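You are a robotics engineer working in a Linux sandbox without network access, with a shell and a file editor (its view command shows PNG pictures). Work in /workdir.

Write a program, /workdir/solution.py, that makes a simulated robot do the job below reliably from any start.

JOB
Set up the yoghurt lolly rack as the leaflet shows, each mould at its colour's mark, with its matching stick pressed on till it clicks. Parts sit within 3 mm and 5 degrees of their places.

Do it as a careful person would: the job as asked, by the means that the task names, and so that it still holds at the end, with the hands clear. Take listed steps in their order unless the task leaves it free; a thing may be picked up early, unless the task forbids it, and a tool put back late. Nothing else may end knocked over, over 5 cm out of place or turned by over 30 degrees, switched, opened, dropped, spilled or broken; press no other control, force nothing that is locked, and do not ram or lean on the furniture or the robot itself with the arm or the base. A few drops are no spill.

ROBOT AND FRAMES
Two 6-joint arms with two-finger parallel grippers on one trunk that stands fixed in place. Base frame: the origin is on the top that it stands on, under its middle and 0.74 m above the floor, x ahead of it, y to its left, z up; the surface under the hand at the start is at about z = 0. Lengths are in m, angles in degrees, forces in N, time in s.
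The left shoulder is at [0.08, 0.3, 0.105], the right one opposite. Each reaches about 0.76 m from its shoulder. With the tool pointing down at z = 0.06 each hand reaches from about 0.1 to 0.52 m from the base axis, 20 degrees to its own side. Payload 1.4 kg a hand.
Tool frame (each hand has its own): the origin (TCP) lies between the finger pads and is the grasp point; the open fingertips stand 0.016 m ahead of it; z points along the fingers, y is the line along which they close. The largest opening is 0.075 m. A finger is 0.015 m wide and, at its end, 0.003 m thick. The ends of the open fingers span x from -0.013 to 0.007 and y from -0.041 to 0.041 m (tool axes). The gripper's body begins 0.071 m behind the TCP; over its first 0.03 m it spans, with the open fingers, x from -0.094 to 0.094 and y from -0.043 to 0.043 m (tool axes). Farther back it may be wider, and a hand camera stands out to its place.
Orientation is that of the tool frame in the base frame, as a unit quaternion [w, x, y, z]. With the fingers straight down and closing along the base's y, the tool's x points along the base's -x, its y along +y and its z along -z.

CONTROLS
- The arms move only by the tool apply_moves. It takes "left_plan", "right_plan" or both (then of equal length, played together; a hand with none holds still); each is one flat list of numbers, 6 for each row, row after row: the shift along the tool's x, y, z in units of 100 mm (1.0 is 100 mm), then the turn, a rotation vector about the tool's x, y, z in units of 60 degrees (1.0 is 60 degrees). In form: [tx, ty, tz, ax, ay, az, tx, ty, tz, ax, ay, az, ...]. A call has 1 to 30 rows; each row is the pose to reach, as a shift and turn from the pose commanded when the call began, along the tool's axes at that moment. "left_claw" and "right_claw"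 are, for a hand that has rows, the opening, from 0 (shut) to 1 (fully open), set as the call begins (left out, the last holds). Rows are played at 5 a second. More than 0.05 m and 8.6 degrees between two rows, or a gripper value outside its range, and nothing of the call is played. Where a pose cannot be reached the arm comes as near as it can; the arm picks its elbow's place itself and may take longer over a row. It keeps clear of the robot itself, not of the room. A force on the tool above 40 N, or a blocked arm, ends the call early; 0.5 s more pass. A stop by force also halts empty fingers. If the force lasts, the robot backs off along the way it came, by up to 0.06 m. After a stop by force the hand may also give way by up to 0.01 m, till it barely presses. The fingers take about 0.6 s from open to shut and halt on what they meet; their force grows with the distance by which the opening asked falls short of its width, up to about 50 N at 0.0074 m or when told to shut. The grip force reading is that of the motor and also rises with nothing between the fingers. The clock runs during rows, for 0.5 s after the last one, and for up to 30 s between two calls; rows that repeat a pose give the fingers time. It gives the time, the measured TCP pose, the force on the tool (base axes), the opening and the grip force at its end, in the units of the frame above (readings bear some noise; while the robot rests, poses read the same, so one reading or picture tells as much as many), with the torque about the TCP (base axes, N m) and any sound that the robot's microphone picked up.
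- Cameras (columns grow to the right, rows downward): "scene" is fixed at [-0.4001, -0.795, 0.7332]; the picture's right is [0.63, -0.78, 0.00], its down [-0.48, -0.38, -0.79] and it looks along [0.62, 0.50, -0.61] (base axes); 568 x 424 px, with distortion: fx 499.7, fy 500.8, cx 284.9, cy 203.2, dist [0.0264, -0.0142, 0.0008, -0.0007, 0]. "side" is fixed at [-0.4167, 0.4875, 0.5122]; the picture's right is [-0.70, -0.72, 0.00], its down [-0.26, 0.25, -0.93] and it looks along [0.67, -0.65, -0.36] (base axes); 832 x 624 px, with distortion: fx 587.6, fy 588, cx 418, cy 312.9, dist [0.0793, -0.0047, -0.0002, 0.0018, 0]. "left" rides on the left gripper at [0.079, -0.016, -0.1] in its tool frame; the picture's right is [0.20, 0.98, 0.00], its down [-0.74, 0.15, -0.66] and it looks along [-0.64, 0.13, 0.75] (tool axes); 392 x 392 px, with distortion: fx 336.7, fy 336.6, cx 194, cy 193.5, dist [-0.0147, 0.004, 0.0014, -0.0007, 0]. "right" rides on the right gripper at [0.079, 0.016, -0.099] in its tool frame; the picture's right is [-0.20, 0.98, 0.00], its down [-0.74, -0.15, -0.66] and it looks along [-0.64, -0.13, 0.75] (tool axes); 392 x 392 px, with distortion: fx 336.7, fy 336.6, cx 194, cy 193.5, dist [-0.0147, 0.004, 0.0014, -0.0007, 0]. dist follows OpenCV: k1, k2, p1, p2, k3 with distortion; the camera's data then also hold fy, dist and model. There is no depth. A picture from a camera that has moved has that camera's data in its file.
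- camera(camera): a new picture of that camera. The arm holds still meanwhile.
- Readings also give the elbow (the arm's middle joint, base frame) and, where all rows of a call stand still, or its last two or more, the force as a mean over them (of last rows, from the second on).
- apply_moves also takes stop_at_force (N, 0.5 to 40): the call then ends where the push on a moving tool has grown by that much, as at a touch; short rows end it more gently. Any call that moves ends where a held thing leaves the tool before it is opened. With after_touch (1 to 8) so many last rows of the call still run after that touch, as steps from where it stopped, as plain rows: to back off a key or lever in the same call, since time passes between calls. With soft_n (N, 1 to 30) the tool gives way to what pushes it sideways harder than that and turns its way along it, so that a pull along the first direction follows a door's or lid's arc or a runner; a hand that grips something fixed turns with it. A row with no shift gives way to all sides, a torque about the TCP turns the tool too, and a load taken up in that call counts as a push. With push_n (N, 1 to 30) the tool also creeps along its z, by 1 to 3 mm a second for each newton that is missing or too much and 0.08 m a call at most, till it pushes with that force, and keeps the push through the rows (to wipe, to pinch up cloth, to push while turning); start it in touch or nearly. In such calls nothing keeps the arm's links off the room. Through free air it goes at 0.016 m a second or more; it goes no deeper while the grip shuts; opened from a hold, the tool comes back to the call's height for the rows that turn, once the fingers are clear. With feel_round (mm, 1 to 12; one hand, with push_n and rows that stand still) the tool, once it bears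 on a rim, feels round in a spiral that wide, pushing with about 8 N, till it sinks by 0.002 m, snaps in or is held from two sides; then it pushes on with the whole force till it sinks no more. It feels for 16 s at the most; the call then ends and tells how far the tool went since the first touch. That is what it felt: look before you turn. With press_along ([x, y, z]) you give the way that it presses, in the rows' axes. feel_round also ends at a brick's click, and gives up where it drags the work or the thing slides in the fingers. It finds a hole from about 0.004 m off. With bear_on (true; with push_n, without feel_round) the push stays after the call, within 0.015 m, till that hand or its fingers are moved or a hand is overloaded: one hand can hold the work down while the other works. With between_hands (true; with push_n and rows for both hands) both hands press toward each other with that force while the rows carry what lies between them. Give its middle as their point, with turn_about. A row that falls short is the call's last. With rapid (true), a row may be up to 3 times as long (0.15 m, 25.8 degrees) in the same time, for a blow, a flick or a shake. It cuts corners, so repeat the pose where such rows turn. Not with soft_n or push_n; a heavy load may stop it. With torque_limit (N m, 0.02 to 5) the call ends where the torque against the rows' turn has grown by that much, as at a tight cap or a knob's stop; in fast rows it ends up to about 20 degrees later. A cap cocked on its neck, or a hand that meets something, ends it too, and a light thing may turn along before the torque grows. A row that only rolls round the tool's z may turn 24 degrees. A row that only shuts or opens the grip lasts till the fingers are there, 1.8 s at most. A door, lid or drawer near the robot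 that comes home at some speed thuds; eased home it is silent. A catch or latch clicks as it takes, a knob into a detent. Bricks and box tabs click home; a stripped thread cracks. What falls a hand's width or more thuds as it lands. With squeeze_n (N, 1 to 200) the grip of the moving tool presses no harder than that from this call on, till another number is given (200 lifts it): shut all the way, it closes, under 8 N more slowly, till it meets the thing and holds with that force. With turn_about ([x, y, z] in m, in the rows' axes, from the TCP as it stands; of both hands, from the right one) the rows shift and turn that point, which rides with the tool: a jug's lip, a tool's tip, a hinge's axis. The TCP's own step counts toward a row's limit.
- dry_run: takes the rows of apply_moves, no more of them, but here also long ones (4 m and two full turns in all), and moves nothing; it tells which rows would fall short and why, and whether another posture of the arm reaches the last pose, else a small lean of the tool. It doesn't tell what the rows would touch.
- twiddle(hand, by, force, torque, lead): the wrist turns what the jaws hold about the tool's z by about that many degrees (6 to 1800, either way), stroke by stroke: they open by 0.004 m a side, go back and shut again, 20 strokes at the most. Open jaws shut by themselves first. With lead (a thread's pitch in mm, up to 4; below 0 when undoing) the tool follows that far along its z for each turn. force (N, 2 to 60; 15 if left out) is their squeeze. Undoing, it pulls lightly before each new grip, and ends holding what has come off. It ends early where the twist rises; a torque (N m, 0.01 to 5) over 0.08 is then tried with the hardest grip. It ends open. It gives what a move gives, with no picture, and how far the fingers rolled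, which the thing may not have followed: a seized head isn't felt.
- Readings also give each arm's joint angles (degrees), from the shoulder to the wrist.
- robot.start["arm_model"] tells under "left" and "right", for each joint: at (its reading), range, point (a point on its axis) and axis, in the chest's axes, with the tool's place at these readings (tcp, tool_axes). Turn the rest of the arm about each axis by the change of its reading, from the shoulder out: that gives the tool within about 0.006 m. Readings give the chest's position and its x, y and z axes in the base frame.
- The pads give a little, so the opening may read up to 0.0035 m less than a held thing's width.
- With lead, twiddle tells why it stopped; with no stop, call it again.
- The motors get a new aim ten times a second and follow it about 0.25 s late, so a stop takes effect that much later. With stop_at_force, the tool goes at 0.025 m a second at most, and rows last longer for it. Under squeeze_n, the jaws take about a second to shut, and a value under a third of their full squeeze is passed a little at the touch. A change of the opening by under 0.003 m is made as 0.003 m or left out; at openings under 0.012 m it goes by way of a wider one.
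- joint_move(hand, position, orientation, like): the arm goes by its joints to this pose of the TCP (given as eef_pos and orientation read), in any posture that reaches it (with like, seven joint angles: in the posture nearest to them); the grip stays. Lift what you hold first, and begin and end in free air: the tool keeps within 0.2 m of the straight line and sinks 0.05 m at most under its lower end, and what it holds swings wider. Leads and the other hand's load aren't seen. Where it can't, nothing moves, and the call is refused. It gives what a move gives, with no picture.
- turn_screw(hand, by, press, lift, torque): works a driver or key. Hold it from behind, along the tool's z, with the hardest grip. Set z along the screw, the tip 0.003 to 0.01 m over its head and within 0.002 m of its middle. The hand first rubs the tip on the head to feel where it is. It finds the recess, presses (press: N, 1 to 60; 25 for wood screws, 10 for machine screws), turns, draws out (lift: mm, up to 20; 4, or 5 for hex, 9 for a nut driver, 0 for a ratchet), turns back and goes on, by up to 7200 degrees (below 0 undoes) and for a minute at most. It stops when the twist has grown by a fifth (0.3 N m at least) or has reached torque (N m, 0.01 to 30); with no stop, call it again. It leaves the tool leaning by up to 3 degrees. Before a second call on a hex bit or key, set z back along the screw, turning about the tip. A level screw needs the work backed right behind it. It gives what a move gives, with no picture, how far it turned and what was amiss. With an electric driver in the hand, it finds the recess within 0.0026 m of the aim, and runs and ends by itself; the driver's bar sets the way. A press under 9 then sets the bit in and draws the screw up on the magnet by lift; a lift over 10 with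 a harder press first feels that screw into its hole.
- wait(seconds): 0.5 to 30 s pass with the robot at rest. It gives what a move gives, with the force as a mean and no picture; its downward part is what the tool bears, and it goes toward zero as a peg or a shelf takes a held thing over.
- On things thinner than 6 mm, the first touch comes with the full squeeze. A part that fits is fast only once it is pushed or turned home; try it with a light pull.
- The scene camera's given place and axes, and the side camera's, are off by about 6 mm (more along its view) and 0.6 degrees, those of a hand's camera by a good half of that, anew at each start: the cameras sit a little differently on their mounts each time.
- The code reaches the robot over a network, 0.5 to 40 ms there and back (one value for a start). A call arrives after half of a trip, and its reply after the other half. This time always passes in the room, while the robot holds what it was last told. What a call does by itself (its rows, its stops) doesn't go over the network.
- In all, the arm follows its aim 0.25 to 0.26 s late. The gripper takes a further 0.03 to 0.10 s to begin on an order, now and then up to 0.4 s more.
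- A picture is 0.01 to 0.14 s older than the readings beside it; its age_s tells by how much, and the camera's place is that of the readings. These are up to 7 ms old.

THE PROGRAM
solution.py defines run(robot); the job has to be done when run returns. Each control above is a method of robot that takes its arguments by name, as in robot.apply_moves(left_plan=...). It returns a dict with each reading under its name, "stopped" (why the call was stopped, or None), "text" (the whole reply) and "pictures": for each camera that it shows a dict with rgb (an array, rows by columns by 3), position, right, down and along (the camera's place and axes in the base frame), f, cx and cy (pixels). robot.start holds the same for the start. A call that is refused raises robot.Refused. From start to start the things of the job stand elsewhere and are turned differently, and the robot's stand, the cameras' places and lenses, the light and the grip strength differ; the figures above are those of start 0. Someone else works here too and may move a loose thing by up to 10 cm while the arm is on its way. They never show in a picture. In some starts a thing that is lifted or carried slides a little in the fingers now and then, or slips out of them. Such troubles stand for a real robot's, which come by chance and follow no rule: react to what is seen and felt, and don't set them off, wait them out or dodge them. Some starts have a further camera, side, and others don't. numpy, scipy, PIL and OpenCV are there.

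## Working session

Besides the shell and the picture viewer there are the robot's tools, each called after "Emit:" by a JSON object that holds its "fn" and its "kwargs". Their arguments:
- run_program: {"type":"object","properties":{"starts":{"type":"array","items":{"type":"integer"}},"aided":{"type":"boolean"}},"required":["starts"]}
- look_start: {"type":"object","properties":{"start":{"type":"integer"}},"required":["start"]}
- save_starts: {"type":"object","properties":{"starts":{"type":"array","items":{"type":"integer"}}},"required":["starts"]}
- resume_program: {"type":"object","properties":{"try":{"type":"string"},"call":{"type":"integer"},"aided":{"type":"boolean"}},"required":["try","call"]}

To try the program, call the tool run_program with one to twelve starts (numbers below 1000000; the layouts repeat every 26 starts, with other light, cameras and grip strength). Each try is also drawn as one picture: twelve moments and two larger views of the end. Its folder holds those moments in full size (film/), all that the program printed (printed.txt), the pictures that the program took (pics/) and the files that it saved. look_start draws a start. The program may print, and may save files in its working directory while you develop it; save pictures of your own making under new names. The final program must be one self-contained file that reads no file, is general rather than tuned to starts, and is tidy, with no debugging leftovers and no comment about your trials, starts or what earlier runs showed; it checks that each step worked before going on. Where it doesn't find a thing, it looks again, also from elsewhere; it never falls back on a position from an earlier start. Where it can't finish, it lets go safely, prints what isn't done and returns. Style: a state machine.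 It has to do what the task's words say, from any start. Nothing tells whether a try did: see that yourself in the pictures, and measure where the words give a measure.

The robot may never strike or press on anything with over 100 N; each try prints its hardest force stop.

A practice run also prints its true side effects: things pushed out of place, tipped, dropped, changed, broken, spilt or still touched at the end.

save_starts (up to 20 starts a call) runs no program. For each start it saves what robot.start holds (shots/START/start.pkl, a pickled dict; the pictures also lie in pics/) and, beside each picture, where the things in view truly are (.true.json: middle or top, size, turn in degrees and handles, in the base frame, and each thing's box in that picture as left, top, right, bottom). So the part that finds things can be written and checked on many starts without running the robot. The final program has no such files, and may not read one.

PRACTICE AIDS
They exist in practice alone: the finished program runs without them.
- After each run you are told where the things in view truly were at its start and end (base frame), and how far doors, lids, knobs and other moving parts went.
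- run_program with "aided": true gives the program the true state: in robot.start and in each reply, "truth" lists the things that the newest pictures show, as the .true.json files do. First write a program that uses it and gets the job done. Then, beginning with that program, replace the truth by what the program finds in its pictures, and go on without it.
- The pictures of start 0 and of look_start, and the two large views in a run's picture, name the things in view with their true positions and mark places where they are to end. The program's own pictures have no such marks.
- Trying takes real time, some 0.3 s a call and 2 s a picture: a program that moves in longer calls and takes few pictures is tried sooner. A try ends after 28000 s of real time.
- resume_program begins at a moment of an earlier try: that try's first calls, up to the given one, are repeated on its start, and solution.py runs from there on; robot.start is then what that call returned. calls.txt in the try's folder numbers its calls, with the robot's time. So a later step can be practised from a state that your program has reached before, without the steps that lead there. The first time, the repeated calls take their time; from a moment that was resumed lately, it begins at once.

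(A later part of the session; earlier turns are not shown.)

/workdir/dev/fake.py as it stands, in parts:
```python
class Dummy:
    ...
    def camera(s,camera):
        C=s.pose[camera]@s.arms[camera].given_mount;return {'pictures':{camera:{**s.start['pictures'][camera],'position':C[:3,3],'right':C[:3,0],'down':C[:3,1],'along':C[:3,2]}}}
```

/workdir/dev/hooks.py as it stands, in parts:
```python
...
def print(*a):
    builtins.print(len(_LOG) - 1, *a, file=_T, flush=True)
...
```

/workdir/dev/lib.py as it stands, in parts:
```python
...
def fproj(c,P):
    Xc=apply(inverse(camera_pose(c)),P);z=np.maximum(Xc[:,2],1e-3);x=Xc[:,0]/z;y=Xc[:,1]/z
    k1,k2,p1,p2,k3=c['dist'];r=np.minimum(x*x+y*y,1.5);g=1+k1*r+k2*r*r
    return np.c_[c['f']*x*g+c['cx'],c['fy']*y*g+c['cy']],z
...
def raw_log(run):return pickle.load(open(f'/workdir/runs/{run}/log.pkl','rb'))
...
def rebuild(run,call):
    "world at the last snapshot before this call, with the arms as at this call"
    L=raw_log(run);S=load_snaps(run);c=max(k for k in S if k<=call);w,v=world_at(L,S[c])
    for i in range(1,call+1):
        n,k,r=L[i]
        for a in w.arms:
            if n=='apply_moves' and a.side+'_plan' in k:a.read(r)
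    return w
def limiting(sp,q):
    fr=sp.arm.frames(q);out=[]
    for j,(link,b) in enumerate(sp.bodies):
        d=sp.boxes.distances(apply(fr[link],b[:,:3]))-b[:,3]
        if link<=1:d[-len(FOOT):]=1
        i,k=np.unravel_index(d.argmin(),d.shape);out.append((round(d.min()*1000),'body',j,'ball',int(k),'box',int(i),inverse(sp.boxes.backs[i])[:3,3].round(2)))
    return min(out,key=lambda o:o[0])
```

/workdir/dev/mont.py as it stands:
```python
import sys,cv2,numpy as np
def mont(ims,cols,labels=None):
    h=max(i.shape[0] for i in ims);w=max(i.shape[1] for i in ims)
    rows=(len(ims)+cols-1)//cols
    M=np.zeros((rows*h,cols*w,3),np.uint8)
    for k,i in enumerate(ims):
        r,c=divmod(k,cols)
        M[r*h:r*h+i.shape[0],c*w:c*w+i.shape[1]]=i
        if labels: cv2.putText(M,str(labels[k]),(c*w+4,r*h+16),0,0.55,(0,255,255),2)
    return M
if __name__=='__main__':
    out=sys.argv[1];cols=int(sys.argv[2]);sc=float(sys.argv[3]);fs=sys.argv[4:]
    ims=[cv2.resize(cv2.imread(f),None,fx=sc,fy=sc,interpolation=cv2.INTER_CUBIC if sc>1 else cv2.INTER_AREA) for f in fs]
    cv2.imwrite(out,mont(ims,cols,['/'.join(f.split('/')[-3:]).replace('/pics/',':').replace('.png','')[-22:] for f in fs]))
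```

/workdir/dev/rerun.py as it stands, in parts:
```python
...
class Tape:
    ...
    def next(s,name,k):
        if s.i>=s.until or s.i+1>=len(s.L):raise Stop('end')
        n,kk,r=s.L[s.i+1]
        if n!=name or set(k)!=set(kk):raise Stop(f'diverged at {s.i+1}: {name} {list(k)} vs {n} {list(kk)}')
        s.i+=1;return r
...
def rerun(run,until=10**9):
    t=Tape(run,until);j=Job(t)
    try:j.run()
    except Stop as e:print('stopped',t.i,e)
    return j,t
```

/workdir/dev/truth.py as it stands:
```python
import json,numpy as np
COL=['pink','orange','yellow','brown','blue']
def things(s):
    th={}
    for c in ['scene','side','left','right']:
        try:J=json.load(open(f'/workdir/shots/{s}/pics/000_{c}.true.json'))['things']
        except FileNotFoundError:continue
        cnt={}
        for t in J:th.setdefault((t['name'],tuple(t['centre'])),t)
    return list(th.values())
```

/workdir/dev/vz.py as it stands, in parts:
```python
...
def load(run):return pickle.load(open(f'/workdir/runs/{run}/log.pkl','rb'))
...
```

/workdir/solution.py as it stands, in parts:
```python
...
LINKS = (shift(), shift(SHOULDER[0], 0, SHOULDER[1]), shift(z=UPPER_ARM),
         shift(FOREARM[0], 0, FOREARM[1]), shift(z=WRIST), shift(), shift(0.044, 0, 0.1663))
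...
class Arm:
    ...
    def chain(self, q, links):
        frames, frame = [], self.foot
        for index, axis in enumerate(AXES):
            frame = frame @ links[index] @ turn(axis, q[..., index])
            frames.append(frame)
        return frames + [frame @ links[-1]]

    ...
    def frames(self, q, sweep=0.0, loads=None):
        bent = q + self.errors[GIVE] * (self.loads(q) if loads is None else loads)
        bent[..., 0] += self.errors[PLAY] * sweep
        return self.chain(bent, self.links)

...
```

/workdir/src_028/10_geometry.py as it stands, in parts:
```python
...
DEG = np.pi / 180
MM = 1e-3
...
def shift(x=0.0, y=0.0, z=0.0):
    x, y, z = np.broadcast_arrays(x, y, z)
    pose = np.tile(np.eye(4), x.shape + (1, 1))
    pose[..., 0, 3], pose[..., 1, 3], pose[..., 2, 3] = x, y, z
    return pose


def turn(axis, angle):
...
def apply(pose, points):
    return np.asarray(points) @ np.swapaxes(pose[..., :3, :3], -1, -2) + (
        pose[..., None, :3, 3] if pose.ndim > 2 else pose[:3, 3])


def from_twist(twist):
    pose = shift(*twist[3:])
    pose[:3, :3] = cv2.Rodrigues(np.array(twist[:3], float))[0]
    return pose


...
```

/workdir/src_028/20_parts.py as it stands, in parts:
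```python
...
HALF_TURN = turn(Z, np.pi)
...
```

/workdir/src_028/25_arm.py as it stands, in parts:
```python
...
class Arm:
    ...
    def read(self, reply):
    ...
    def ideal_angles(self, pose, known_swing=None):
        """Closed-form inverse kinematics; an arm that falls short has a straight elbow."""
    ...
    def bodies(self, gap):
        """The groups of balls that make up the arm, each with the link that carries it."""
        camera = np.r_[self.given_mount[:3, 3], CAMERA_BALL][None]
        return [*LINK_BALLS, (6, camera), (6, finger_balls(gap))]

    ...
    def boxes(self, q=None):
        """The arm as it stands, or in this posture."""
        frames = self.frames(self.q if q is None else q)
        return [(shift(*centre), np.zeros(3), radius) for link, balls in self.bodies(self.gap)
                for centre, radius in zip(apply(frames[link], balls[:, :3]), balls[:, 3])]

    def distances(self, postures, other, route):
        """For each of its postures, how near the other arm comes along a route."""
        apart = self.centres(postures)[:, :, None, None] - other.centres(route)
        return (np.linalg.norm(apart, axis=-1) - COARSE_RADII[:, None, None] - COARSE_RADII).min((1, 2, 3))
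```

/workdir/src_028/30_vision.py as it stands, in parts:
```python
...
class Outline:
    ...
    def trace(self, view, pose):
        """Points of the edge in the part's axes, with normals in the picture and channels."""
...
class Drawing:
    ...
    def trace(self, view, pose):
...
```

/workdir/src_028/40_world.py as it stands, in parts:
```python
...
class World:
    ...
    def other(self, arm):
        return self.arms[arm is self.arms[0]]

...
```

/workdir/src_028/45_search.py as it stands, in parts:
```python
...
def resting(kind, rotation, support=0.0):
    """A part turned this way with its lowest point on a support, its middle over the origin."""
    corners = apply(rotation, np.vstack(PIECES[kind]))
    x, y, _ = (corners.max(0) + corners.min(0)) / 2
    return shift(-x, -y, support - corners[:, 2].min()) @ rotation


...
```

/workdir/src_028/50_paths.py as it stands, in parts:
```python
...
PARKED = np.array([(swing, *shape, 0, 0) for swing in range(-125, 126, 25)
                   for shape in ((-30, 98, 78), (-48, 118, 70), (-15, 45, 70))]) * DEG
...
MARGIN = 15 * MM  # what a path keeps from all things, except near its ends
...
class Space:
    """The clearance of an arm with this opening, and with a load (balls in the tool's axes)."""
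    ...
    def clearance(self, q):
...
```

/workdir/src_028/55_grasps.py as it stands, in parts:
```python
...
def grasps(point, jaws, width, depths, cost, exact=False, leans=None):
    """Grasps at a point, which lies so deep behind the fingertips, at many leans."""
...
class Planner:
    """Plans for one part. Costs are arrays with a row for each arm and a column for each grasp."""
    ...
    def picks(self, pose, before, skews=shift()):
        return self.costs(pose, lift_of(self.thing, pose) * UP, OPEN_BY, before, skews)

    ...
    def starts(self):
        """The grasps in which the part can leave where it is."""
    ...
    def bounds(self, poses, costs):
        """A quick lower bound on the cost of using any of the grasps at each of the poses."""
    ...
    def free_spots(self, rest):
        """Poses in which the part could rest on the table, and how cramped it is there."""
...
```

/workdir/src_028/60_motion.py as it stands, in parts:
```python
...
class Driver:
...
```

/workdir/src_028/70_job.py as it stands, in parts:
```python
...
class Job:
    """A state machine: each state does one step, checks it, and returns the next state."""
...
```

```bash
cd /workdir && sed -n 120,199p src/25_arm.py; cat > tmp/t6.py <<'E'
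exec(open('/workdir/dev/lib.py').read())
run=sys.argv[1]
for c in map(int,sys.argv[2:]):
    L=raw_log(run);w=rebuild(run,c-1);n,k,r=L[c];a=w.arms['right_plan' in k];o=w.other(a);R=a.reading
    print(c,a.side,(a.q/DEG).round(),'other',(o.q/DEG).round())
    Q=np.array([a.q]+[a.ideal_angles(R@from_twist(np.r_[row[3:]*60*DEG,row[:3]/10])) for row in np.array(k[a.side+'_plan']).reshape(-1,6)])
    sp=Space(w,a,a.gap)
    for q in Q[::max(1,len(Q)//8)]:print((q/DEG).round(),(sp.clearance(q[None])/MM).round(),(o.distances(o.q[None],a,q[None])/MM).round(),limiting(sp,q))
    a.read(r);o.read(r);print('got',(a.q/DEG).round(),(o.q/DEG).round());print([l for l in r['text'].split('\n') if 'reach' in l or 'leant' in l])
E
python tmp/t6.py 028_start114 62 64 65
```

```text
    def ideal_angles(self, pose, known_swing=None):
        """Closed-form inverse kinematics; an arm that falls short has a straight elbow."""
        wrist = inverse(self.foot) @ pose @ inverse(LINKS[-1])
        swing = np.arctan2(wrist[..., Y, 3], wrist[..., X, 3])
        if known_swing is not None and np.cos(swing - known_swing) < 0:  # the wrist is behind the axis
            swing -= np.copysign(np.pi, swing)
        local = turn(Z, -swing) @ wrist
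        lean = -np.arcsin(np.clip(local[..., 1, 2], -1, 1))
        pitch = np.arctan2(local[..., 0, 2], local[..., 2, 2]) % (2 * np.pi)
        rest = turn(X, -lean) @ turn(Y, -pitch) @ local
        out = local[..., X, 3] - SHOULDER[0] - WRIST * np.sin(pitch)
        up = local[..., Z, 3] - SHOULDER[1] - WRIST * np.cos(pitch)
        forearm = np.hypot(*FOREARM)
        bend = np.arccos(np.clip((out ** 2 + up ** 2 - UPPER_ARM ** 2 - forearm ** 2)
                                 / (2 * UPPER_ARM * forearm), -1, 1))
        shoulder = np.arctan2(out, up) - np.arctan2(forearm * np.sin(bend),
                                                    UPPER_ARM + forearm * np.cos(bend))
        elbow = bend - np.arctan2(*FOREARM)
        return np.stack([swing, shoulder, elbow, pitch - shoulder - elbow, lean,
                         np.arctan2(rest[..., 1, 0], rest[..., 0, 0])], -1)

    def loads(self, q):
        """The torque of gravity about each joint."""
        frames = self.chain(q, LINKS)
        torques = np.zeros(np.shape(q))
        for link, mass, centre in MASSES:
            point = frames[link] @ np.r_[centre, 1]
            for joint in range(1, link + 1):
                lever, axis = point - frames[joint][..., 3], frames[joint][..., AXES[joint]]
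                torques[..., joint] += 9.81 * mass * (lever[..., 0] * axis[..., 1]
                                                      - lever[..., 1] * axis[..., 0])
        return torques

    def frames(self, q, sweep=0.0, loads=None):
        bent = q + self.errors[GIVE] * (self.loads(q) if loads is None else loads)
        bent[..., 0] += self.errors[PLAY] * sweep
        return self.chain(bent, self.links)

    def pose(self, q=None):
        return (self.frames(self.q, self.sweep) if q is None else self.frames(q))[-1]

    def angles(self, pose, rounds=2):
        """The readings at which the tool truly has this pose, and whether it can."""
        aim = self.ideal_angles(pose)
        q = aim - self.offsets
        for _ in range(rounds):
            step = aim - self.ideal_angles(self.pose(q))
            q = q + step / np.maximum(1, np.abs(step).max(-1, keepdims=True) / 0.1)
            q += np.maximum(STRAIGHT_ELBOW - 3 * DEG - q[..., 2:3], 0) * [0, -0.5, 1, -0.5, 0, 0]
        return q, (slack(q) > 0) & (aim[..., 2] > STRAIGHT_ELBOW)

    def camera_jacobian(self, q, sweep, loads):
        """The camera's true pose, and how it moves in its own axes with each error."""
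        frames = self.frames(q, sweep, loads)
        camera = frames[-1] @ self.mount
        back = inverse(camera)
        blocks = [adjoint(back @ frame @ link) for frame, link in zip([self.foot] + frames, self.links)]
        joints = np.stack([block[:, axis] for block, axis in zip(blocks, AXES)], 1)
        return camera, np.hstack(blocks + [np.eye(6), joints * loads, joints[:, :1] * sweep])

    def bodies(self, gap):
        """The groups of balls that make up the arm, each with the link that carries it."""
        camera = np.r_[self.given_mount[:3, 3], CAMERA_BALL][None]
        return [*LINK_BALLS, (6, camera), (6, finger_balls(gap))]

    def centres(self, q):
        """Where the coarse balls are in these postures."""
        frames = self.frames(q)
        return np.concatenate([apply(frames[link], balls[:, :3]) for link, balls in COARSE_BALLS], -2)

    def boxes(self, q=None):
        """The arm as it stands, or in this posture."""
        frames = self.frames(self.q if q is None else q)
        return [(shift(*centre), np.zeros(3), radius) for link, balls in self.bodies(self.gap)
                for centre, radius in zip(apply(frames[link], balls[:, :3]), balls[:, 3])]

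    def distances(self, postures, other, route):
        """For each of its postures, how near the other arm comes along a route."""
        apart = self.centres(postures)[:, :, None, None] - other.centres(route)
        return (np.linalg.norm(apart, axis=-1) - COARSE_RADII[:, None, None] - COARSE_RADII).min((1, 2, 3))
62 left [-55. -10.  92.  83.  52. -86.] other [ 29.  35.  30.  80. -63. 103.]
[-55. -10.  92.  83.  52. -86.] [30.] [82.] (59, 'body', 0, 'ball', 0, 'box', 44, array([ 0.  ,  0.  , -0.05]))
[-58.  -8.  90.  79.  50. -88.] [30.] [82.] (59, 'body', 0, 'ball', 0, 'box', 44, array([ 0.  ,  0.  , -0.05]))
[-63.  -4.  86.  72.  46. -91.] [30.] [93.] (59, 'body', 0, 'ball', 0, 'box', 44, array([ 0.  ,  0.  , -0.05]))
[-68.   0.  83.  65.  42. -93.] [30.] [94.] (59, 'body', 0, 'ball', 0, 'box', 44, array([ 0.  ,  0.  , -0.05]))
[-72.   4.  79.  59.  39. -95.] [30.] [69.] (49, 'body', 5, 'ball', 0, 'box', 52, array([ 0.21, -0.22,  0.32]))
[-76.   8.  76.  53.  35. -98.] [30.] [51.] (32, 'body', 5, 'ball', 0, 'box', 53, array([ 0.2 , -0.23,  0.37]))
[ -80.   11.   73.   47.   32. -100.] [28.] [44.] (28, 'body', 5, 'ball', 0, 'box', 53, array([ 0.2 , -0.23,  0.37]))
[ -84.   15.   70.   41.   29. -102.] [30.] [47.] (40, 'body', 3, 'ball', 6, 'box', 53, array([ 0.2 , -0.23,  0.37]))
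[ -86.   16.   68.   39.   28. -103.] [30.] [53.] (48, 'body', 3, 'ball', 6, 'box', 53, array([ 0.2 , -0.23,  0.37]))
[ -86.   16.   68.   39.   28. -103.] [30.] [53.] (48, 'body', 3, 'ball', 6, 'box', 53, array([ 0.2 , -0.23,  0.37]))
got [ -86.   16.   68.   39.   28. -103.] [ 29.  35.  30.  80. -63. 104.]
[]
64 left [ -86.   16.   68.   39.   28. -103.] other [ 29.  35.  30.  80. -63. 103.]
[ -86.   16.   68.   39.   28. -103.] [30.] [55.] (51, 'body', 3, 'ball', 6, 'box', 53, array([ 0.2 , -0.23,  0.37]))
[ -86.   11.   72.   43.   28. -103.] [30.] [70.] (58, 'body', 0, 'ball', 0, 'box', 44, array([ 0.  ,  0.  , -0.05]))
[ -85.   10.   73.   47.   27. -103.] [30.] [70.] (55, 'body', 5, 'ball', 0, 'box', 53, array([ 0.2 , -0.23,  0.37]))
[ -81.   11.   72.   56.   22. -105.] [30.] [52.] (36, 'body', 5, 'ball', 0, 'box', 52, array([ 0.21, -0.22,  0.32]))
[ -77.   12.   72.   64.   18. -107.] [30.] [40.] (31, 'body', 5, 'ball', 0, 'box', 52, array([ 0.21, -0.22,  0.32]))
[ -73.   13.   72.   73.   14. -109.] [30.] [37.] (33, 'body', 5, 'ball', 42, 'box', 50, array([ 0.16, -0.25,  0.23]))
[ -69.   14.   71.   80.   11. -110.] [30.] [50.] (40, 'body', 2, 'ball', 2, 'box', 54, array([ 0.24, -0.21,  0.39]))
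[ -69.   22.   66.   81.   11. -110.] [11.] [26.] (11, 'body', 2, 'ball', 2, 'box', 52, array([ 0.21, -0.22,  0.32]))
got [ -69.   17.   68.   82.   11. -110.] [ 28.  36.  29.  81. -63. 103.]
['left hand out of reach, approached as far as the arm can: row 14 (row 14: the arm would meet the other arm; short by 0.019 m and 2.0 degrees)', 'the left forearm leant on something, up to 14 N']
65 right [ 29.  35.  30.  80. -63. 103.] other [ -69.   17.   68.   82.   11. -110.]
[ 29.  35.  30.  80. -63. 103.] [28.] [43.] (28, 'body', 1, 'ball', 1, 'box', 61, array([ 0.19, -0.09,  0.37]))
[ 26.  29.  35.  79. -57.  89.] [30.] [52.] (44, 'body', 1, 'ball', 1, 'box', 61, array([ 0.19, -0.09,  0.37]))
[ 22.  21.  39.  79. -50.  72.] [30.] [59.] (57, 'body', 0, 'ball', 4, 'box', 89, array([ 0.08, -0.14,  0.32]))
[ 19.  13.  45.  78. -42.  55.] [30.] [31.] (38, 'body', 4, 'ball', 0, 'box', 62, array([ 0.18, -0.07,  0.41]))
[ 15.   6.  50.  78. -34.  37.] [22.] [20.] (22, 'body', 4, 'ball', 0, 'box', 61, array([ 0.19, -0.09,  0.37]))
[ 11.  -2.  55.  77. -26.  19.] [30.] [43.] (34, 'body', 4, 'ball', 0, 'box', 61, array([ 0.19, -0.09,  0.37]))
[  8.  -9.  60.  77. -20.   4.] [30.] [81.] (63, 'body', 0, 'ball', 0, 'box', 44, array([ 0.  ,  0.  , -0.05]))
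[ 16. -12.  53.  73. -10.   2.] [30.] [78.] (63, 'body', 0, 'ball', 0, 'box', 44, array([ 0.  ,  0.  , -0.05]))
[ 25. -16.  46.  69.  -0.   0.] [30.] [93.] (63, 'body', 0, 'ball', 0, 'box', 44, array([ 0.  ,  0.  , -0.05]))
got [23.  1. 17. 88. -2.  0.] [ -69.   18.   68.   81.   11. -110.]
['right hand out of reach, approached as far as the arm can: row 24 (row 24: joint 4 at its end (1 is at the shoulder); short by 0.017 m and 3.0 degrees)', 'the left forearm leant on something, up to 14 N']
```

```bash
cd /workdir && cat > tmp/t7.py <<'E'
exec(open('/workdir/dev/lib.py').read())
L=raw_log('028_start114')
for c in(60,62,64,65,66,67):
    r=L[c][2];print(c,[r[s+k] for s in('left','right') for k in('_joint angles','_elbow','_contact_force')])
print(L[0][2]['pictures'].keys())
w=rebuild('028_start114',64)
for a in w.arms:
    print(a.foot[:3,3]);print(np.array([f[:3,3] for f in a.frames(a.q)]).T);print(np.array([f[:3,3] for f in a.chain(a.q,LINKS)]).T)
E
python tmp/t7.py; sed -n 62,68p runs/028_start114/calls.txt | cut -c1-150; cp solution.py tmp/solution_028.py
```

```text
60 [[55.5, -10.2, 0.0, 92.1, 82.7, 38.3, 86.5], [0.0449, 0.3221, 0.365], [0.7, 0.3, 0.8], [28.6, 35.6, 0.0, 29.5, 80.6, 26.6, 103.4], [0.2119, -0.2171, 0.32], [-2.5, 0.1, -1.2]]
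62 [[86.1, 16.5, 0.0, 68.2, 39.2, 62.4, 103.0], [0.0659, 0.2051, 0.358], [0.0, -0.5, 0.9], [28.7, 35.6, 0.0, 29.4, 80.5, 26.7, 103.4], [0.2119, -0.2171, 0.32], [-0.2, 1.0, -0.2]]
64 [[69.5, 17.4, 0.0, 68.3, 81.8, 79.3, 110.3], [0.095, 0.2069, 0.3571], [-1.9, 3.4, 1.5], [28.4, 35.6, 0.0, 29.4, 80.5, 26.7, 103.4], [0.2128, -0.217, 0.32], [-0.3, -0.7, -0.8]]
65 [[69.5, 18.2, 0.0, 68.3, 80.7, 79.3, 110.3], [0.096, 0.2042, 0.356], [-0.4, -0.2, 0.9], [23.1, 1.0, 0.0, 16.7, 88.4, 87.9, 0.2], [0.0829, -0.2899, 0.369], [-0.7, -0.5, 0.1]]
66 [[69.5, 18.2, 0.0, 68.3, 80.7, 79.3, 110.3], [0.096, 0.2042, 0.356], [0.0, 1.0, 0.1], [24.8, -14.5, 0.0, 44.6, 70.7, 89.9, 0.0], [0.018, -0.3191, 0.3612], [0.1, 0.5, -1.2]]
67 [[69.2, 23.3, 0.0, 66.1, 79.5, 79.3, 110.1], [0.1039, 0.1841, 0.3481], [-0.8, -0.7, 0.0], [24.8, -14.5, 0.0, 44.6, 70.7, 89.8, 0.0], [0.018, -0.3191, 0.3612], [0.3, 0.6, -0.7]]
dict_keys(['scene', 'right', 'left', 'side'])
[0.06 0.3  0.  ]
[[ 0.06   0.066  0.089  0.163  0.169  0.168  0.121]
 [ 0.301  0.282  0.207 -0.018 -0.035 -0.037 -0.107]
 [-0.003  0.1    0.352  0.433  0.359  0.359  0.209]]
[[ 0.06   0.067  0.095  0.179  0.184  0.184  0.134]
 [ 0.3    0.281  0.207 -0.017 -0.032 -0.032 -0.103]
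 [ 0.     0.105  0.357  0.435  0.363  0.363  0.214]]
[ 0.06 -0.3   0.  ]
[[ 0.061  0.079  0.215  0.396  0.429  0.428  0.38 ]
 [-0.301 -0.292 -0.224 -0.135 -0.12  -0.12   0.042]
 [-0.     0.105  0.321  0.473  0.408  0.409  0.382]]
[[ 0.06   0.078  0.211  0.385  0.422  0.422  0.366]
 [-0.3   -0.29  -0.218 -0.123 -0.102 -0.102  0.059]
 [ 0.     0.105  0.321  0.477  0.416  0.416  0.392]]
62 264.6 s apply_moves
63 264.6 s camera
64 275.4 s apply_moves
65 281.1 s apply_moves
66 282.5 s apply_moves
67 283.6 s apply_moves
68 283.6 s camera
```

```bash
cd /workdir && cat > solution.py <<'E'
import pickle
def run(robot):
    out={c:robot.camera(camera=c)['pictures'][c] for c in('scene','side','left','right')}
    r=robot.wait(seconds=0.5);print(r['text'][-300:])
    pickle.dump((out,r),open('p.pkl','wb'))
E
```

```text
(no output)
```

Emit:
{"fn": "resume_program", "kwargs": {"try": "028_start114", "call": 64}}

```text
start 114: the program ran to its end; ended at 276 s after 5 calls; force stops 0; side effects: none; picture: runs/029_start114/film.png
truly, at the start (base frame, m): rack base middle [0.196, -0.186, 0.033], turned -90.0 degrees; slotted plate middle [0.329, -0.052, 0.018], turned -89.0 degrees; lolly mould middle [0.157, 0.173, 0.012], turned 51.0 degrees; lolly mould middle [0.47, 0.177, 0.043], turned 178.0 degrees; lolly mould middle [0.101, 0.006, 0.043], turned -110.0 degrees; lolly mould middle [0.159, 0.083, 0.043], turned 41.0 degrees; lolly mould middle [0.42, 0.037, 0.043], turned 121.0 degrees; lolly stick middle [0.328, -0.343, 0.014], turned -47.0 degrees; lolly stick middle [0.22, -0.425, 0.055], turned -90.0 degrees; lolly stick middle [0.338, -0.655, 0.021], turned 175.0 degrees; lolly stick middle [0.107, -0.473, 0.018], turned 48.0 degrees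; lolly stick middle [0.453, -0.402, 0.018], turned 97.0 degrees; stick block middle [0.29, -0.47, 0.028], turned -90.0 degrees; leaflet middle [0.571, -0.137, 0.133], turned -94.0 degrees; plate rest middle [0.329, -0.052, 0.007], turned -89.0 degrees
truly, at the end (base frame, m): rack base middle [0.196, -0.186, 0.033], turned -90.0 degrees; slotted plate middle [0.329, -0.052, 0.018], turned -89.0 degrees; lolly mould middle [0.157, 0.173, 0.012], turned 51.0 degrees; lolly mould middle [0.47, 0.177, 0.043], turned 178.0 degrees; lolly mould middle [0.101, 0.006, 0.043], turned -110.0 degrees; lolly mould middle [0.159, 0.083, 0.043], turned 41.0 degrees; lolly mould middle [0.42, 0.037, 0.043], turned 121.0 degrees; lolly stick middle [0.328, -0.343, 0.014], turned -47.0 degrees; lolly stick middle [0.22, -0.425, 0.055], turned -90.0 degrees; lolly stick middle [0.338, -0.655, 0.021], turned 175.0 degrees; lolly stick middle [0.107, -0.473, 0.018], turned 48.0 degrees; lolly stick middle [0.453, -0.402, 0.018], turned 97.0 degrees; plate rest middle [0.329, -0.052, 0.007], turned -89.0 degrees; leaflet middle [0.571, -0.137, 0.133], turned -94.0 degrees; stick block middle [0.29, -0.47, 0.028], turned -90.0 degrees

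right_finger_gap: 0.075
right_grasp_force: 0.1
right_joint angles: [28.4, 35.6, 0.0, 29.4, 80.5, 26.7, 103.4]
right_elbow: [0.213, -0.2172, 0.3201]
the left forearm leant on something, up to 14 N
chest position: [-0.0001, -0.0, 0.1049]
chest axes: [[1.0, 0.0, 0.0], [0.0, 1.0, 0.0], [0.0, 0.0, 1.0]]
```

```bash
cd /workdir && cp tmp/solution_028.py solution.py && cat > tmp/t8.py <<'E'
exec(open('/workdir/dev/lib.py').read())
P,r=pickle.load(open('/workdir/runs/029_start114/p.pkl','rb'))
w=rebuild('028_start114',64)
for a in w.arms:a.read(r)
ims=[]
for c,(x0,x1,y0,y1) in(('scene',(100,460,0,260)),('side',(250,610,0,260))):
    p=P[c];k=2.5;im=cv2.resize(p['rgb'][...,::-1].copy(),None,fx=k,fy=k,interpolation=cv2.INTER_CUBIC)
    for a,col in zip(w.arms,((0,255,0),(0,0,255))):
        for pose,h,rad in a.boxes():
            if rad>.02:
                uv,z=fproj(p,pose[None,:3,3]);cv2.circle(im,tuple((uv[0]*k).astype(int).tolist()),int(rad/z[0]*p['f']*k),col,1,cv2.LINE_AA)
    ims.append(im[int(y0*k):int(y1*k),int(x0*k):int(x1*k)])
cv2.imwrite('/workdir/tmp/a.png',np.hstack(ims))
E
python tmp/t8.py
```

```text
(no output)
```

View /workdir/tmp/a.png

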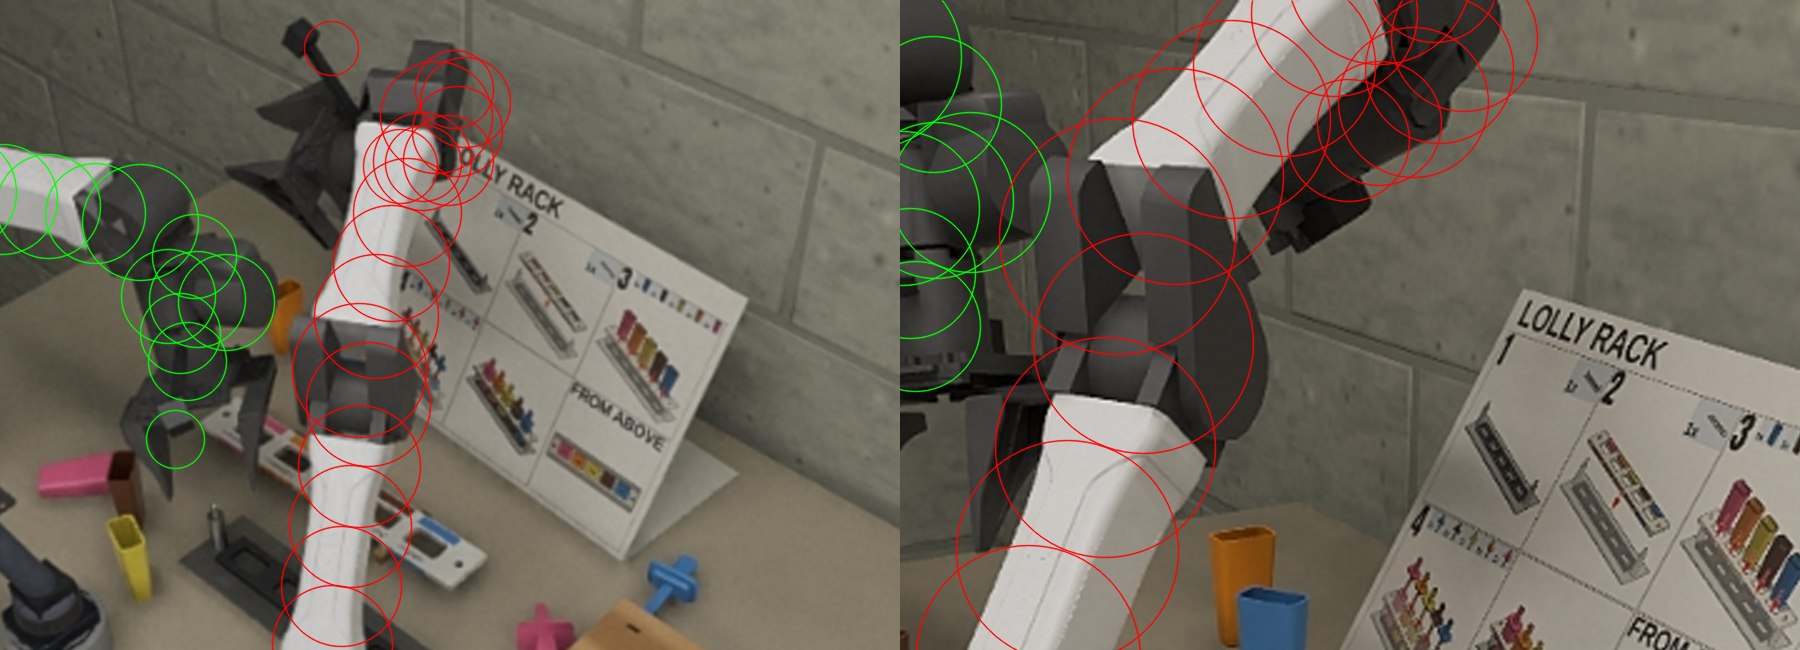

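```bash
cd /workdir && cat > tmp/t9.py <<'E'
exec(open('/workdir/dev/lib.py').read())
import collections
def gaps(w):
    out={}
    B=[[(link,j,apply(fr[link],b[:,:3]),b[:,3]) for j,(link,b) in enumerate(a.bodies(a.gap))] for a in w.arms for fr in [a.chain(a.q,LINKS)]]
    for l1,j1,p1,r1 in B[0]:
        for l2,j2,p2,r2 in B[1]:
            d=np.linalg.norm(p1[:,None]-p2,axis=-1)-r1[:,None]-r2;i,k=np.unravel_index(d.argmin(),d.shape);out[j1,j2]=(round(d.min()*1000),int(i),int(k))
    return out
best=collections.defaultdict(list)
for f in sorted(glob.glob('/workdir/runs/0[12]*/log.pkl')):
    run=f.split('/')[-2]
    if run<'016':continue
    try:L=raw_log(run);w=World(L[0][2])
    except Exception:continue
    for i,(n,k,r) in enumerate(L[1:],1):
        if n!='apply_moves':continue
        for a in w.arms:a.read(r)
        if w.arms[0].distances(w.arms[0].q[None],w.arms[1],w.arms[1].q[None])[0]>.12 and 'other arm' not in r['text']:continue
        g=gaps(w)
        if 'other arm' in r['text']:print(run,i,sorted((v,k) for k,v in g.items())[:4])
        else:
            for k_,v in g.items():best[tuple(sorted(k_))].append((v[0],run[:3]+run[9:],i))
for k in sorted(best):
    seen={}
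    for v in sorted(best[k]):seen.setdefault(v[1],v)
    print(k,list(seen.values())[:4])
E
python tmp/t9.py
```

```text
018_start25 122 [((-1, 1, 2), (1, 2)), ((9, 3, 35), (0, 5)), ((13, 3, 25), (0, 3)), ((18, 5, 2), (0, 2))]
020_start22 381 [((-13, 2, 3), (2, 0)), ((11, 10, 1), (3, 0)), ((17, 2, 0), (2, 4)), ((33, 5, 1), (5, 0))]
028_start107 580 [((9, 2, 5), (2, 0)), ((9, 10, 3), (3, 0)), ((23, 3, 2), (5, 0)), ((38, 2, 0), (2, 1))]
028_start114 64 [((31, 2, 1), (2, 1)), ((47, 32, 5), (5, 0)), ((49, 2, 5), (2, 0)), ((55, 21, 5), (3, 0))]
028_start114 118 [((3, 1, 0), (0, 5)), ((10, 1, 6), (0, 3)), ((51, 2, 2), (0, 2)), ((104, 2, 5), (0, 1))]
028_start114 132 [((3, 1, 0), (0, 5)), ((10, 1, 6), (0, 3)), ((52, 2, 2), (0, 2)), ((103, 2, 5), (0, 1))]
(0, 0) [(136, '028121', 413), (152, '02017', 317), (157, '01821', 115), (186, '02021', 526)]
(0, 1) [(47, '02022', 376), (48, '027112', 384), (51, '02236', 119), (63, '028126', 352)]
(0, 2) [(-13, '02022', 376), (-9, '028126', 352), (2, '027112', 384), (10, '02021', 460)]
(0, 3) [(10, '02022', 373), (10, '028114', 117), (12, '01825', 123), (15, '01821', 111)]
(0, 4) [(12, '02021', 526), (37, '027116', 396), (56, '028118', 430), (59, '01825', 123)]
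(0, 5) [(3, '028114', 116), (8, '027117', 124), (9, '01825', 120), (11, '02021', 527)]
(1, 1) [(30, '02022', 384), (54, '01825', 123), (57, '028121', 416), (60, '01821', 148)]
(1, 2) [(-3, '02022', 356), (-1, '01825', 120), (10, '02238', 22), (13, '028109', 23)]
(1, 3) [(40, '028114', 62), (43, '01821', 149), (52, '01814', 29), (56, '027111', 57)]
(1, 4) [(29, '028114', 121), (52, '02021', 520), (69, '02363', 131), (69, '028125', 109)]
(1, 5) [(8, '027111', 57), (24, '02242', 53), (28, '027119', 30), (28, '028120', 30)]
(2, 2) [(41, '01825', 255), (42, '02022', 355), (48, '01813', 119), (48, '02239', 110)]
(2, 3) [(50, '01825', 252), (52, '02022', 364), (54, '02021', 527), (55, '027108', 570)]
(2, 4) [(16, '02022', 376), (20, '02021', 210), (20, '028125', 241), (24, '028114', 432)]
(2, 5) [(38, '027119', 30), (38, '027120', 239), (39, '02020', 42), (40, '028126', 39)]
(3, 3) [(34, '02362', 87), (42, '01825', 280), (43, '02236', 379), (45, '01821', 148)]
(3, 4) [(6, '02236', 379), (9, '02241', 378), (10, '0169', 473), (11, '028114', 429)]
(3, 5) [(11, '02362', 88), (24, '02236', 136), (26, '01825', 280), (32, '01812', 414)]
(4, 4) [(-28, '02021', 526), (16, '01814', 365), (32, '02362', 105), (35, '02020', 42)]
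(4, 5) [(7, '02362', 523), (10, '028109', 23), (11, '02238', 22), (12, '028126', 23)]
(5, 5) [(-2, '028114', 432), (-1, '02236', 379), (0, '01825', 280), (7, '02362', 431)]
```

```bash
cd /workdir && cat dev/rerun.py | head -30; cat > tmp/t10.py <<'E'
exec(open('/workdir/dev/rerun.py').read())
t=Tape(sys.argv[1],int(sys.argv[2]));j=Job(t);w=j.world
_mw=Driver.make_way
def mw(self,arm,route):
    other,space=w.other(arm),self.space(arm)
    P=np.vstack([arm.q,PARKED[space.clearance(PARKED)>MARGIN]]);ap=arm.distances(P,other,route)
    if ap[0]<.08:print(t.i,arm.side,(arm.q/DEG).round(),'route',(route[0]/DEG).round(),(route[-1]/DEG).round(),len(P),'apart',(ap[0]/MM).round(),(ap.max()/MM).round())
    r=_mw(self,arm,route)
    if ap[0]<.08:print('   ->',t.i,r)
    return r
Driver.make_way=mw
try:j.run()
except Stop as e:print(t.i,e)
E
python tmp/t10.py 028_start109 26 | tail; python tmp/t6.py 028_start109 23 | cut -c1-130
```

```text
"replays a logged run offline through the current code; stops where the calls diverge"
exec(open('/workdir/dev/lib.py').read())
class Stop(BaseException):pass
class Tape:
    class Refused(Exception):pass
    def __init__(s,run,until=10**9):s.L=load_log(run);s.start=s.L[0][2];s.i=0;s.until=until
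    def next(s,name,k):
        if s.i>=s.until or s.i+1>=len(s.L):raise Stop('end')
        n,kk,r=s.L[s.i+1]
        if n!=name or set(k)!=set(kk):raise Stop(f'diverged at {s.i+1}: {name} {list(k)} vs {n} {list(kk)}')
        s.i+=1;return r
    def __getattr__(s,name):return lambda **k:s.next(name,k)
def rerun(run,until=10**9):
    t=Tape(run,until);j=Job(t)
    try:j.run()
    except Stop as e:print('stopped',t.i,e)
    return j,t
20 right [-64. -42. 119.  83.  -4. 110.] route [-22.  -8.  89.  86.  66. -97.] [-90.  29.  63.  35. -35. 116.] 34 apart -42.0 3.0
   -> 21 False
24 left [-91.  29.  63.  36. -35. 116.] route [-25. -30.  98.  78.   0.   0.] [ -43.  -37.  130.   87.   36. -117.] 34 apart -13.0 416.0
   -> 25 True
26 end
23 left [-71.  18.  71.  50.  -6.  55.] other [-25. -30.  98.  78.   0.   0.]
[-71.  18.  71.  50.  -6.  55.] [30.] [115.] (61, 'body', 0, 'ball', 0, 'box', 44, array([ 0.  ,  0.  , -0.05]))
[-73.  19.  70.  49.  -8.  60.] [30.] [106.] (61, 'body', 0, 'ball', 0, 'box', 44, array([ 0.  ,  0.  , -0.05]))
[-74.  20.  69.  48. -11.  66.] [30.] [98.] (61, 'body', 0, 'ball', 0, 'box', 44, array([ 0.  ,  0.  , -0.05]))
[-76.  21.  69.  46. -14.  71.] [30.] [89.] (61, 'body', 0, 'ball', 0, 'box', 44, array([ 0.  ,  0.  , -0.05]))
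[-78.  22.  68.  45. -16.  77.] [30.] [78.] (61, 'body', 0, 'ball', 0, 'box', 44, array([ 0.  ,  0.  , -0.05]))
[-80.  23.  67.  44. -19.  83.] [30.] [66.] (46, 'body', 5, 'ball', 3, 'box', 89, array([ 0.12, -0.32,  0.3 ]))
[-82.  24.  66.  42. -22.  89.] [30.] [56.] (33, 'body', 5, 'ball', 3, 'box', 89, array([ 0.12, -0.32,  0.3 ]))
[-84.  25.  66.  41. -25.  95.] [23.] [45.] (23, 'body', 5, 'ball', 3, 'box', 89, array([ 0.12, -0.32,  0.3 ]))
[-86.  26.  65.  39. -28. 101.] [19.] [36.] (19, 'body', 5, 'ball', 3, 'box', 89, array([ 0.12, -0.32,  0.3 ]))
[-88.  27.  64.  38. -31. 107.] [17.] [24.] (17, 'body', 5, 'ball', 11, 'box', 89, array([ 0.12, -0.32,  0.3 ]))
[-90.  28.  63.  36. -34. 113.] [6.] [9.] (6, 'body', 2, 'ball', 2, 'box', 54, array([-0.02, -0.27,  0.4 ]))
[-91.  29.  63.  36. -35. 116.] [-3.] [2.] (-3, 'body', 3, 'ball', 10, 'box', 50, array([ 0.  , -0.28,  0.24]))
[-91.  29.  63.  36. -35. 116.] [-3.] [2.] (-3, 'body', 3, 'ball', 10, 'box', 50, array([ 0.  , -0.28,  0.24]))
got [-90.  29.  63.  36. -35. 116.] [-25. -30.  98.  78.   0.  -0.]
[]
```

```bash
cd /workdir && cat > tmp/t11.py <<'E'
exec(open('/workdir/dev/lib.py').read())
for run,c,name in(('028_start115',543,'yellow stick'),('027_start111',None,'blue stick')):
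    if c is None:c=int(next(l for l in open(f'/workdir/runs/{run}/trace.txt') if 'carry: no way' in l).split()[0])
    w=rebuild(run,c);th=next(t for t in w.things if t.name==name);P=Planner(w,th);st=P.starts()
    print(run,c,th.holder.gap,P.grasps['pose'][-1])
    for tilt in(50,62,74,90,112,130):
        for flip in(shift(),HALF_TURN):
            out=[]
            for up in(0,4,8,15,25):
                rest=shift(z=up*MM)@resting('stick',turn(X,tilt*DEG))@flip
                poses,cr=P.free_spots(rest);b=P.bounds(poses,st)
                idx=np.flatnonzero(np.isfinite(b));idx=np.random.default_rng(0).permutation(idx)[:10]
                out.append((int(np.isfinite(b).sum()),sum(bool(np.isfinite(P.picks(poses[i],st)).any()) for i in idx)))
            print(tilt,out)
E
python tmp/t11.py
```

```text
028_start115 543 0.0109 [[ 0.016 -0.999  0.038 -0.   ]
 [-0.505 -0.041 -0.862  0.008]
 [ 0.863 -0.006 -0.505 -0.018]
 [ 0.     0.     0.     1.   ]]
50 [(699, 0), (686, 0), (677, 0), (656, 0), (613, 0)]
50 [(0, 0), (0, 0), (0, 0), (0, 0), (0, 0)]
62 [(858, 0), (851, 0), (843, 0), (830, 0), (794, 0)]
62 [(0, 0), (0, 0), (0, 0), (0, 0), (0, 0)]
74 [(893, 0), (887, 0), (877, 0), (862, 0), (848, 0)]
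74 [(0, 0), (0, 0), (0, 0), (0, 0), (0, 0)]
90 [(881, 0), (879, 0), (876, 0), (864, 0), (848, 0)]
90 [(0, 0), (0, 0), (0, 0), (0, 0), (0, 0)]
112 [(864, 0), (860, 0), (860, 0), (846, 0), (837, 0)]
112 [(0, 0), (0, 0), (0, 0), (0, 0), (0, 0)]
130 [(0, 0), (0, 0), (0, 0), (802, 0), (797, 0)]
130 [(0, 0), (0, 0), (0, 0), (0, 0), (0, 0)]
027_start111 512 0.0025 [[-0.    -1.    -0.     0.   ]
 [-0.094  0.    -0.996  0.013]
 [ 0.996  0.    -0.094 -0.023]
 [ 0.     0.     0.     1.   ]]
50 [(567, 6), (557, 4), (544, 8), (521, 8), (496, 4)]
50 [(0, 0), (0, 0), (0, 0), (0, 0), (0, 0)]
62 [(661, 5), (649, 7), (634, 10), (613, 9), (579, 7)]
62 [(0, 0), (0, 0), (0, 0), (0, 0), (0, 0)]
74 [(753, 8), (742, 10), (724, 7), (706, 8), (671, 9)]
74 [(0, 0), (0, 0), (0, 0), (0, 0), (0, 0)]
90 [(876, 9), (851, 10), (838, 10), (806, 8), (758, 9)]
90 [(0, 0), (0, 0), (0, 0), (0, 0), (0, 0)]
112 [(985, 9), (977, 7), (967, 8), (949, 9), (921, 10)]
112 [(0, 0), (0, 0), (0, 0), (0, 0), (0, 0)]
130 [(1020, 8), (1014, 8), (1005, 8), (992, 6), (964, 8)]
130 [(0, 0), (0, 0), (0, 0), (0, 0), (0, 0)]
```

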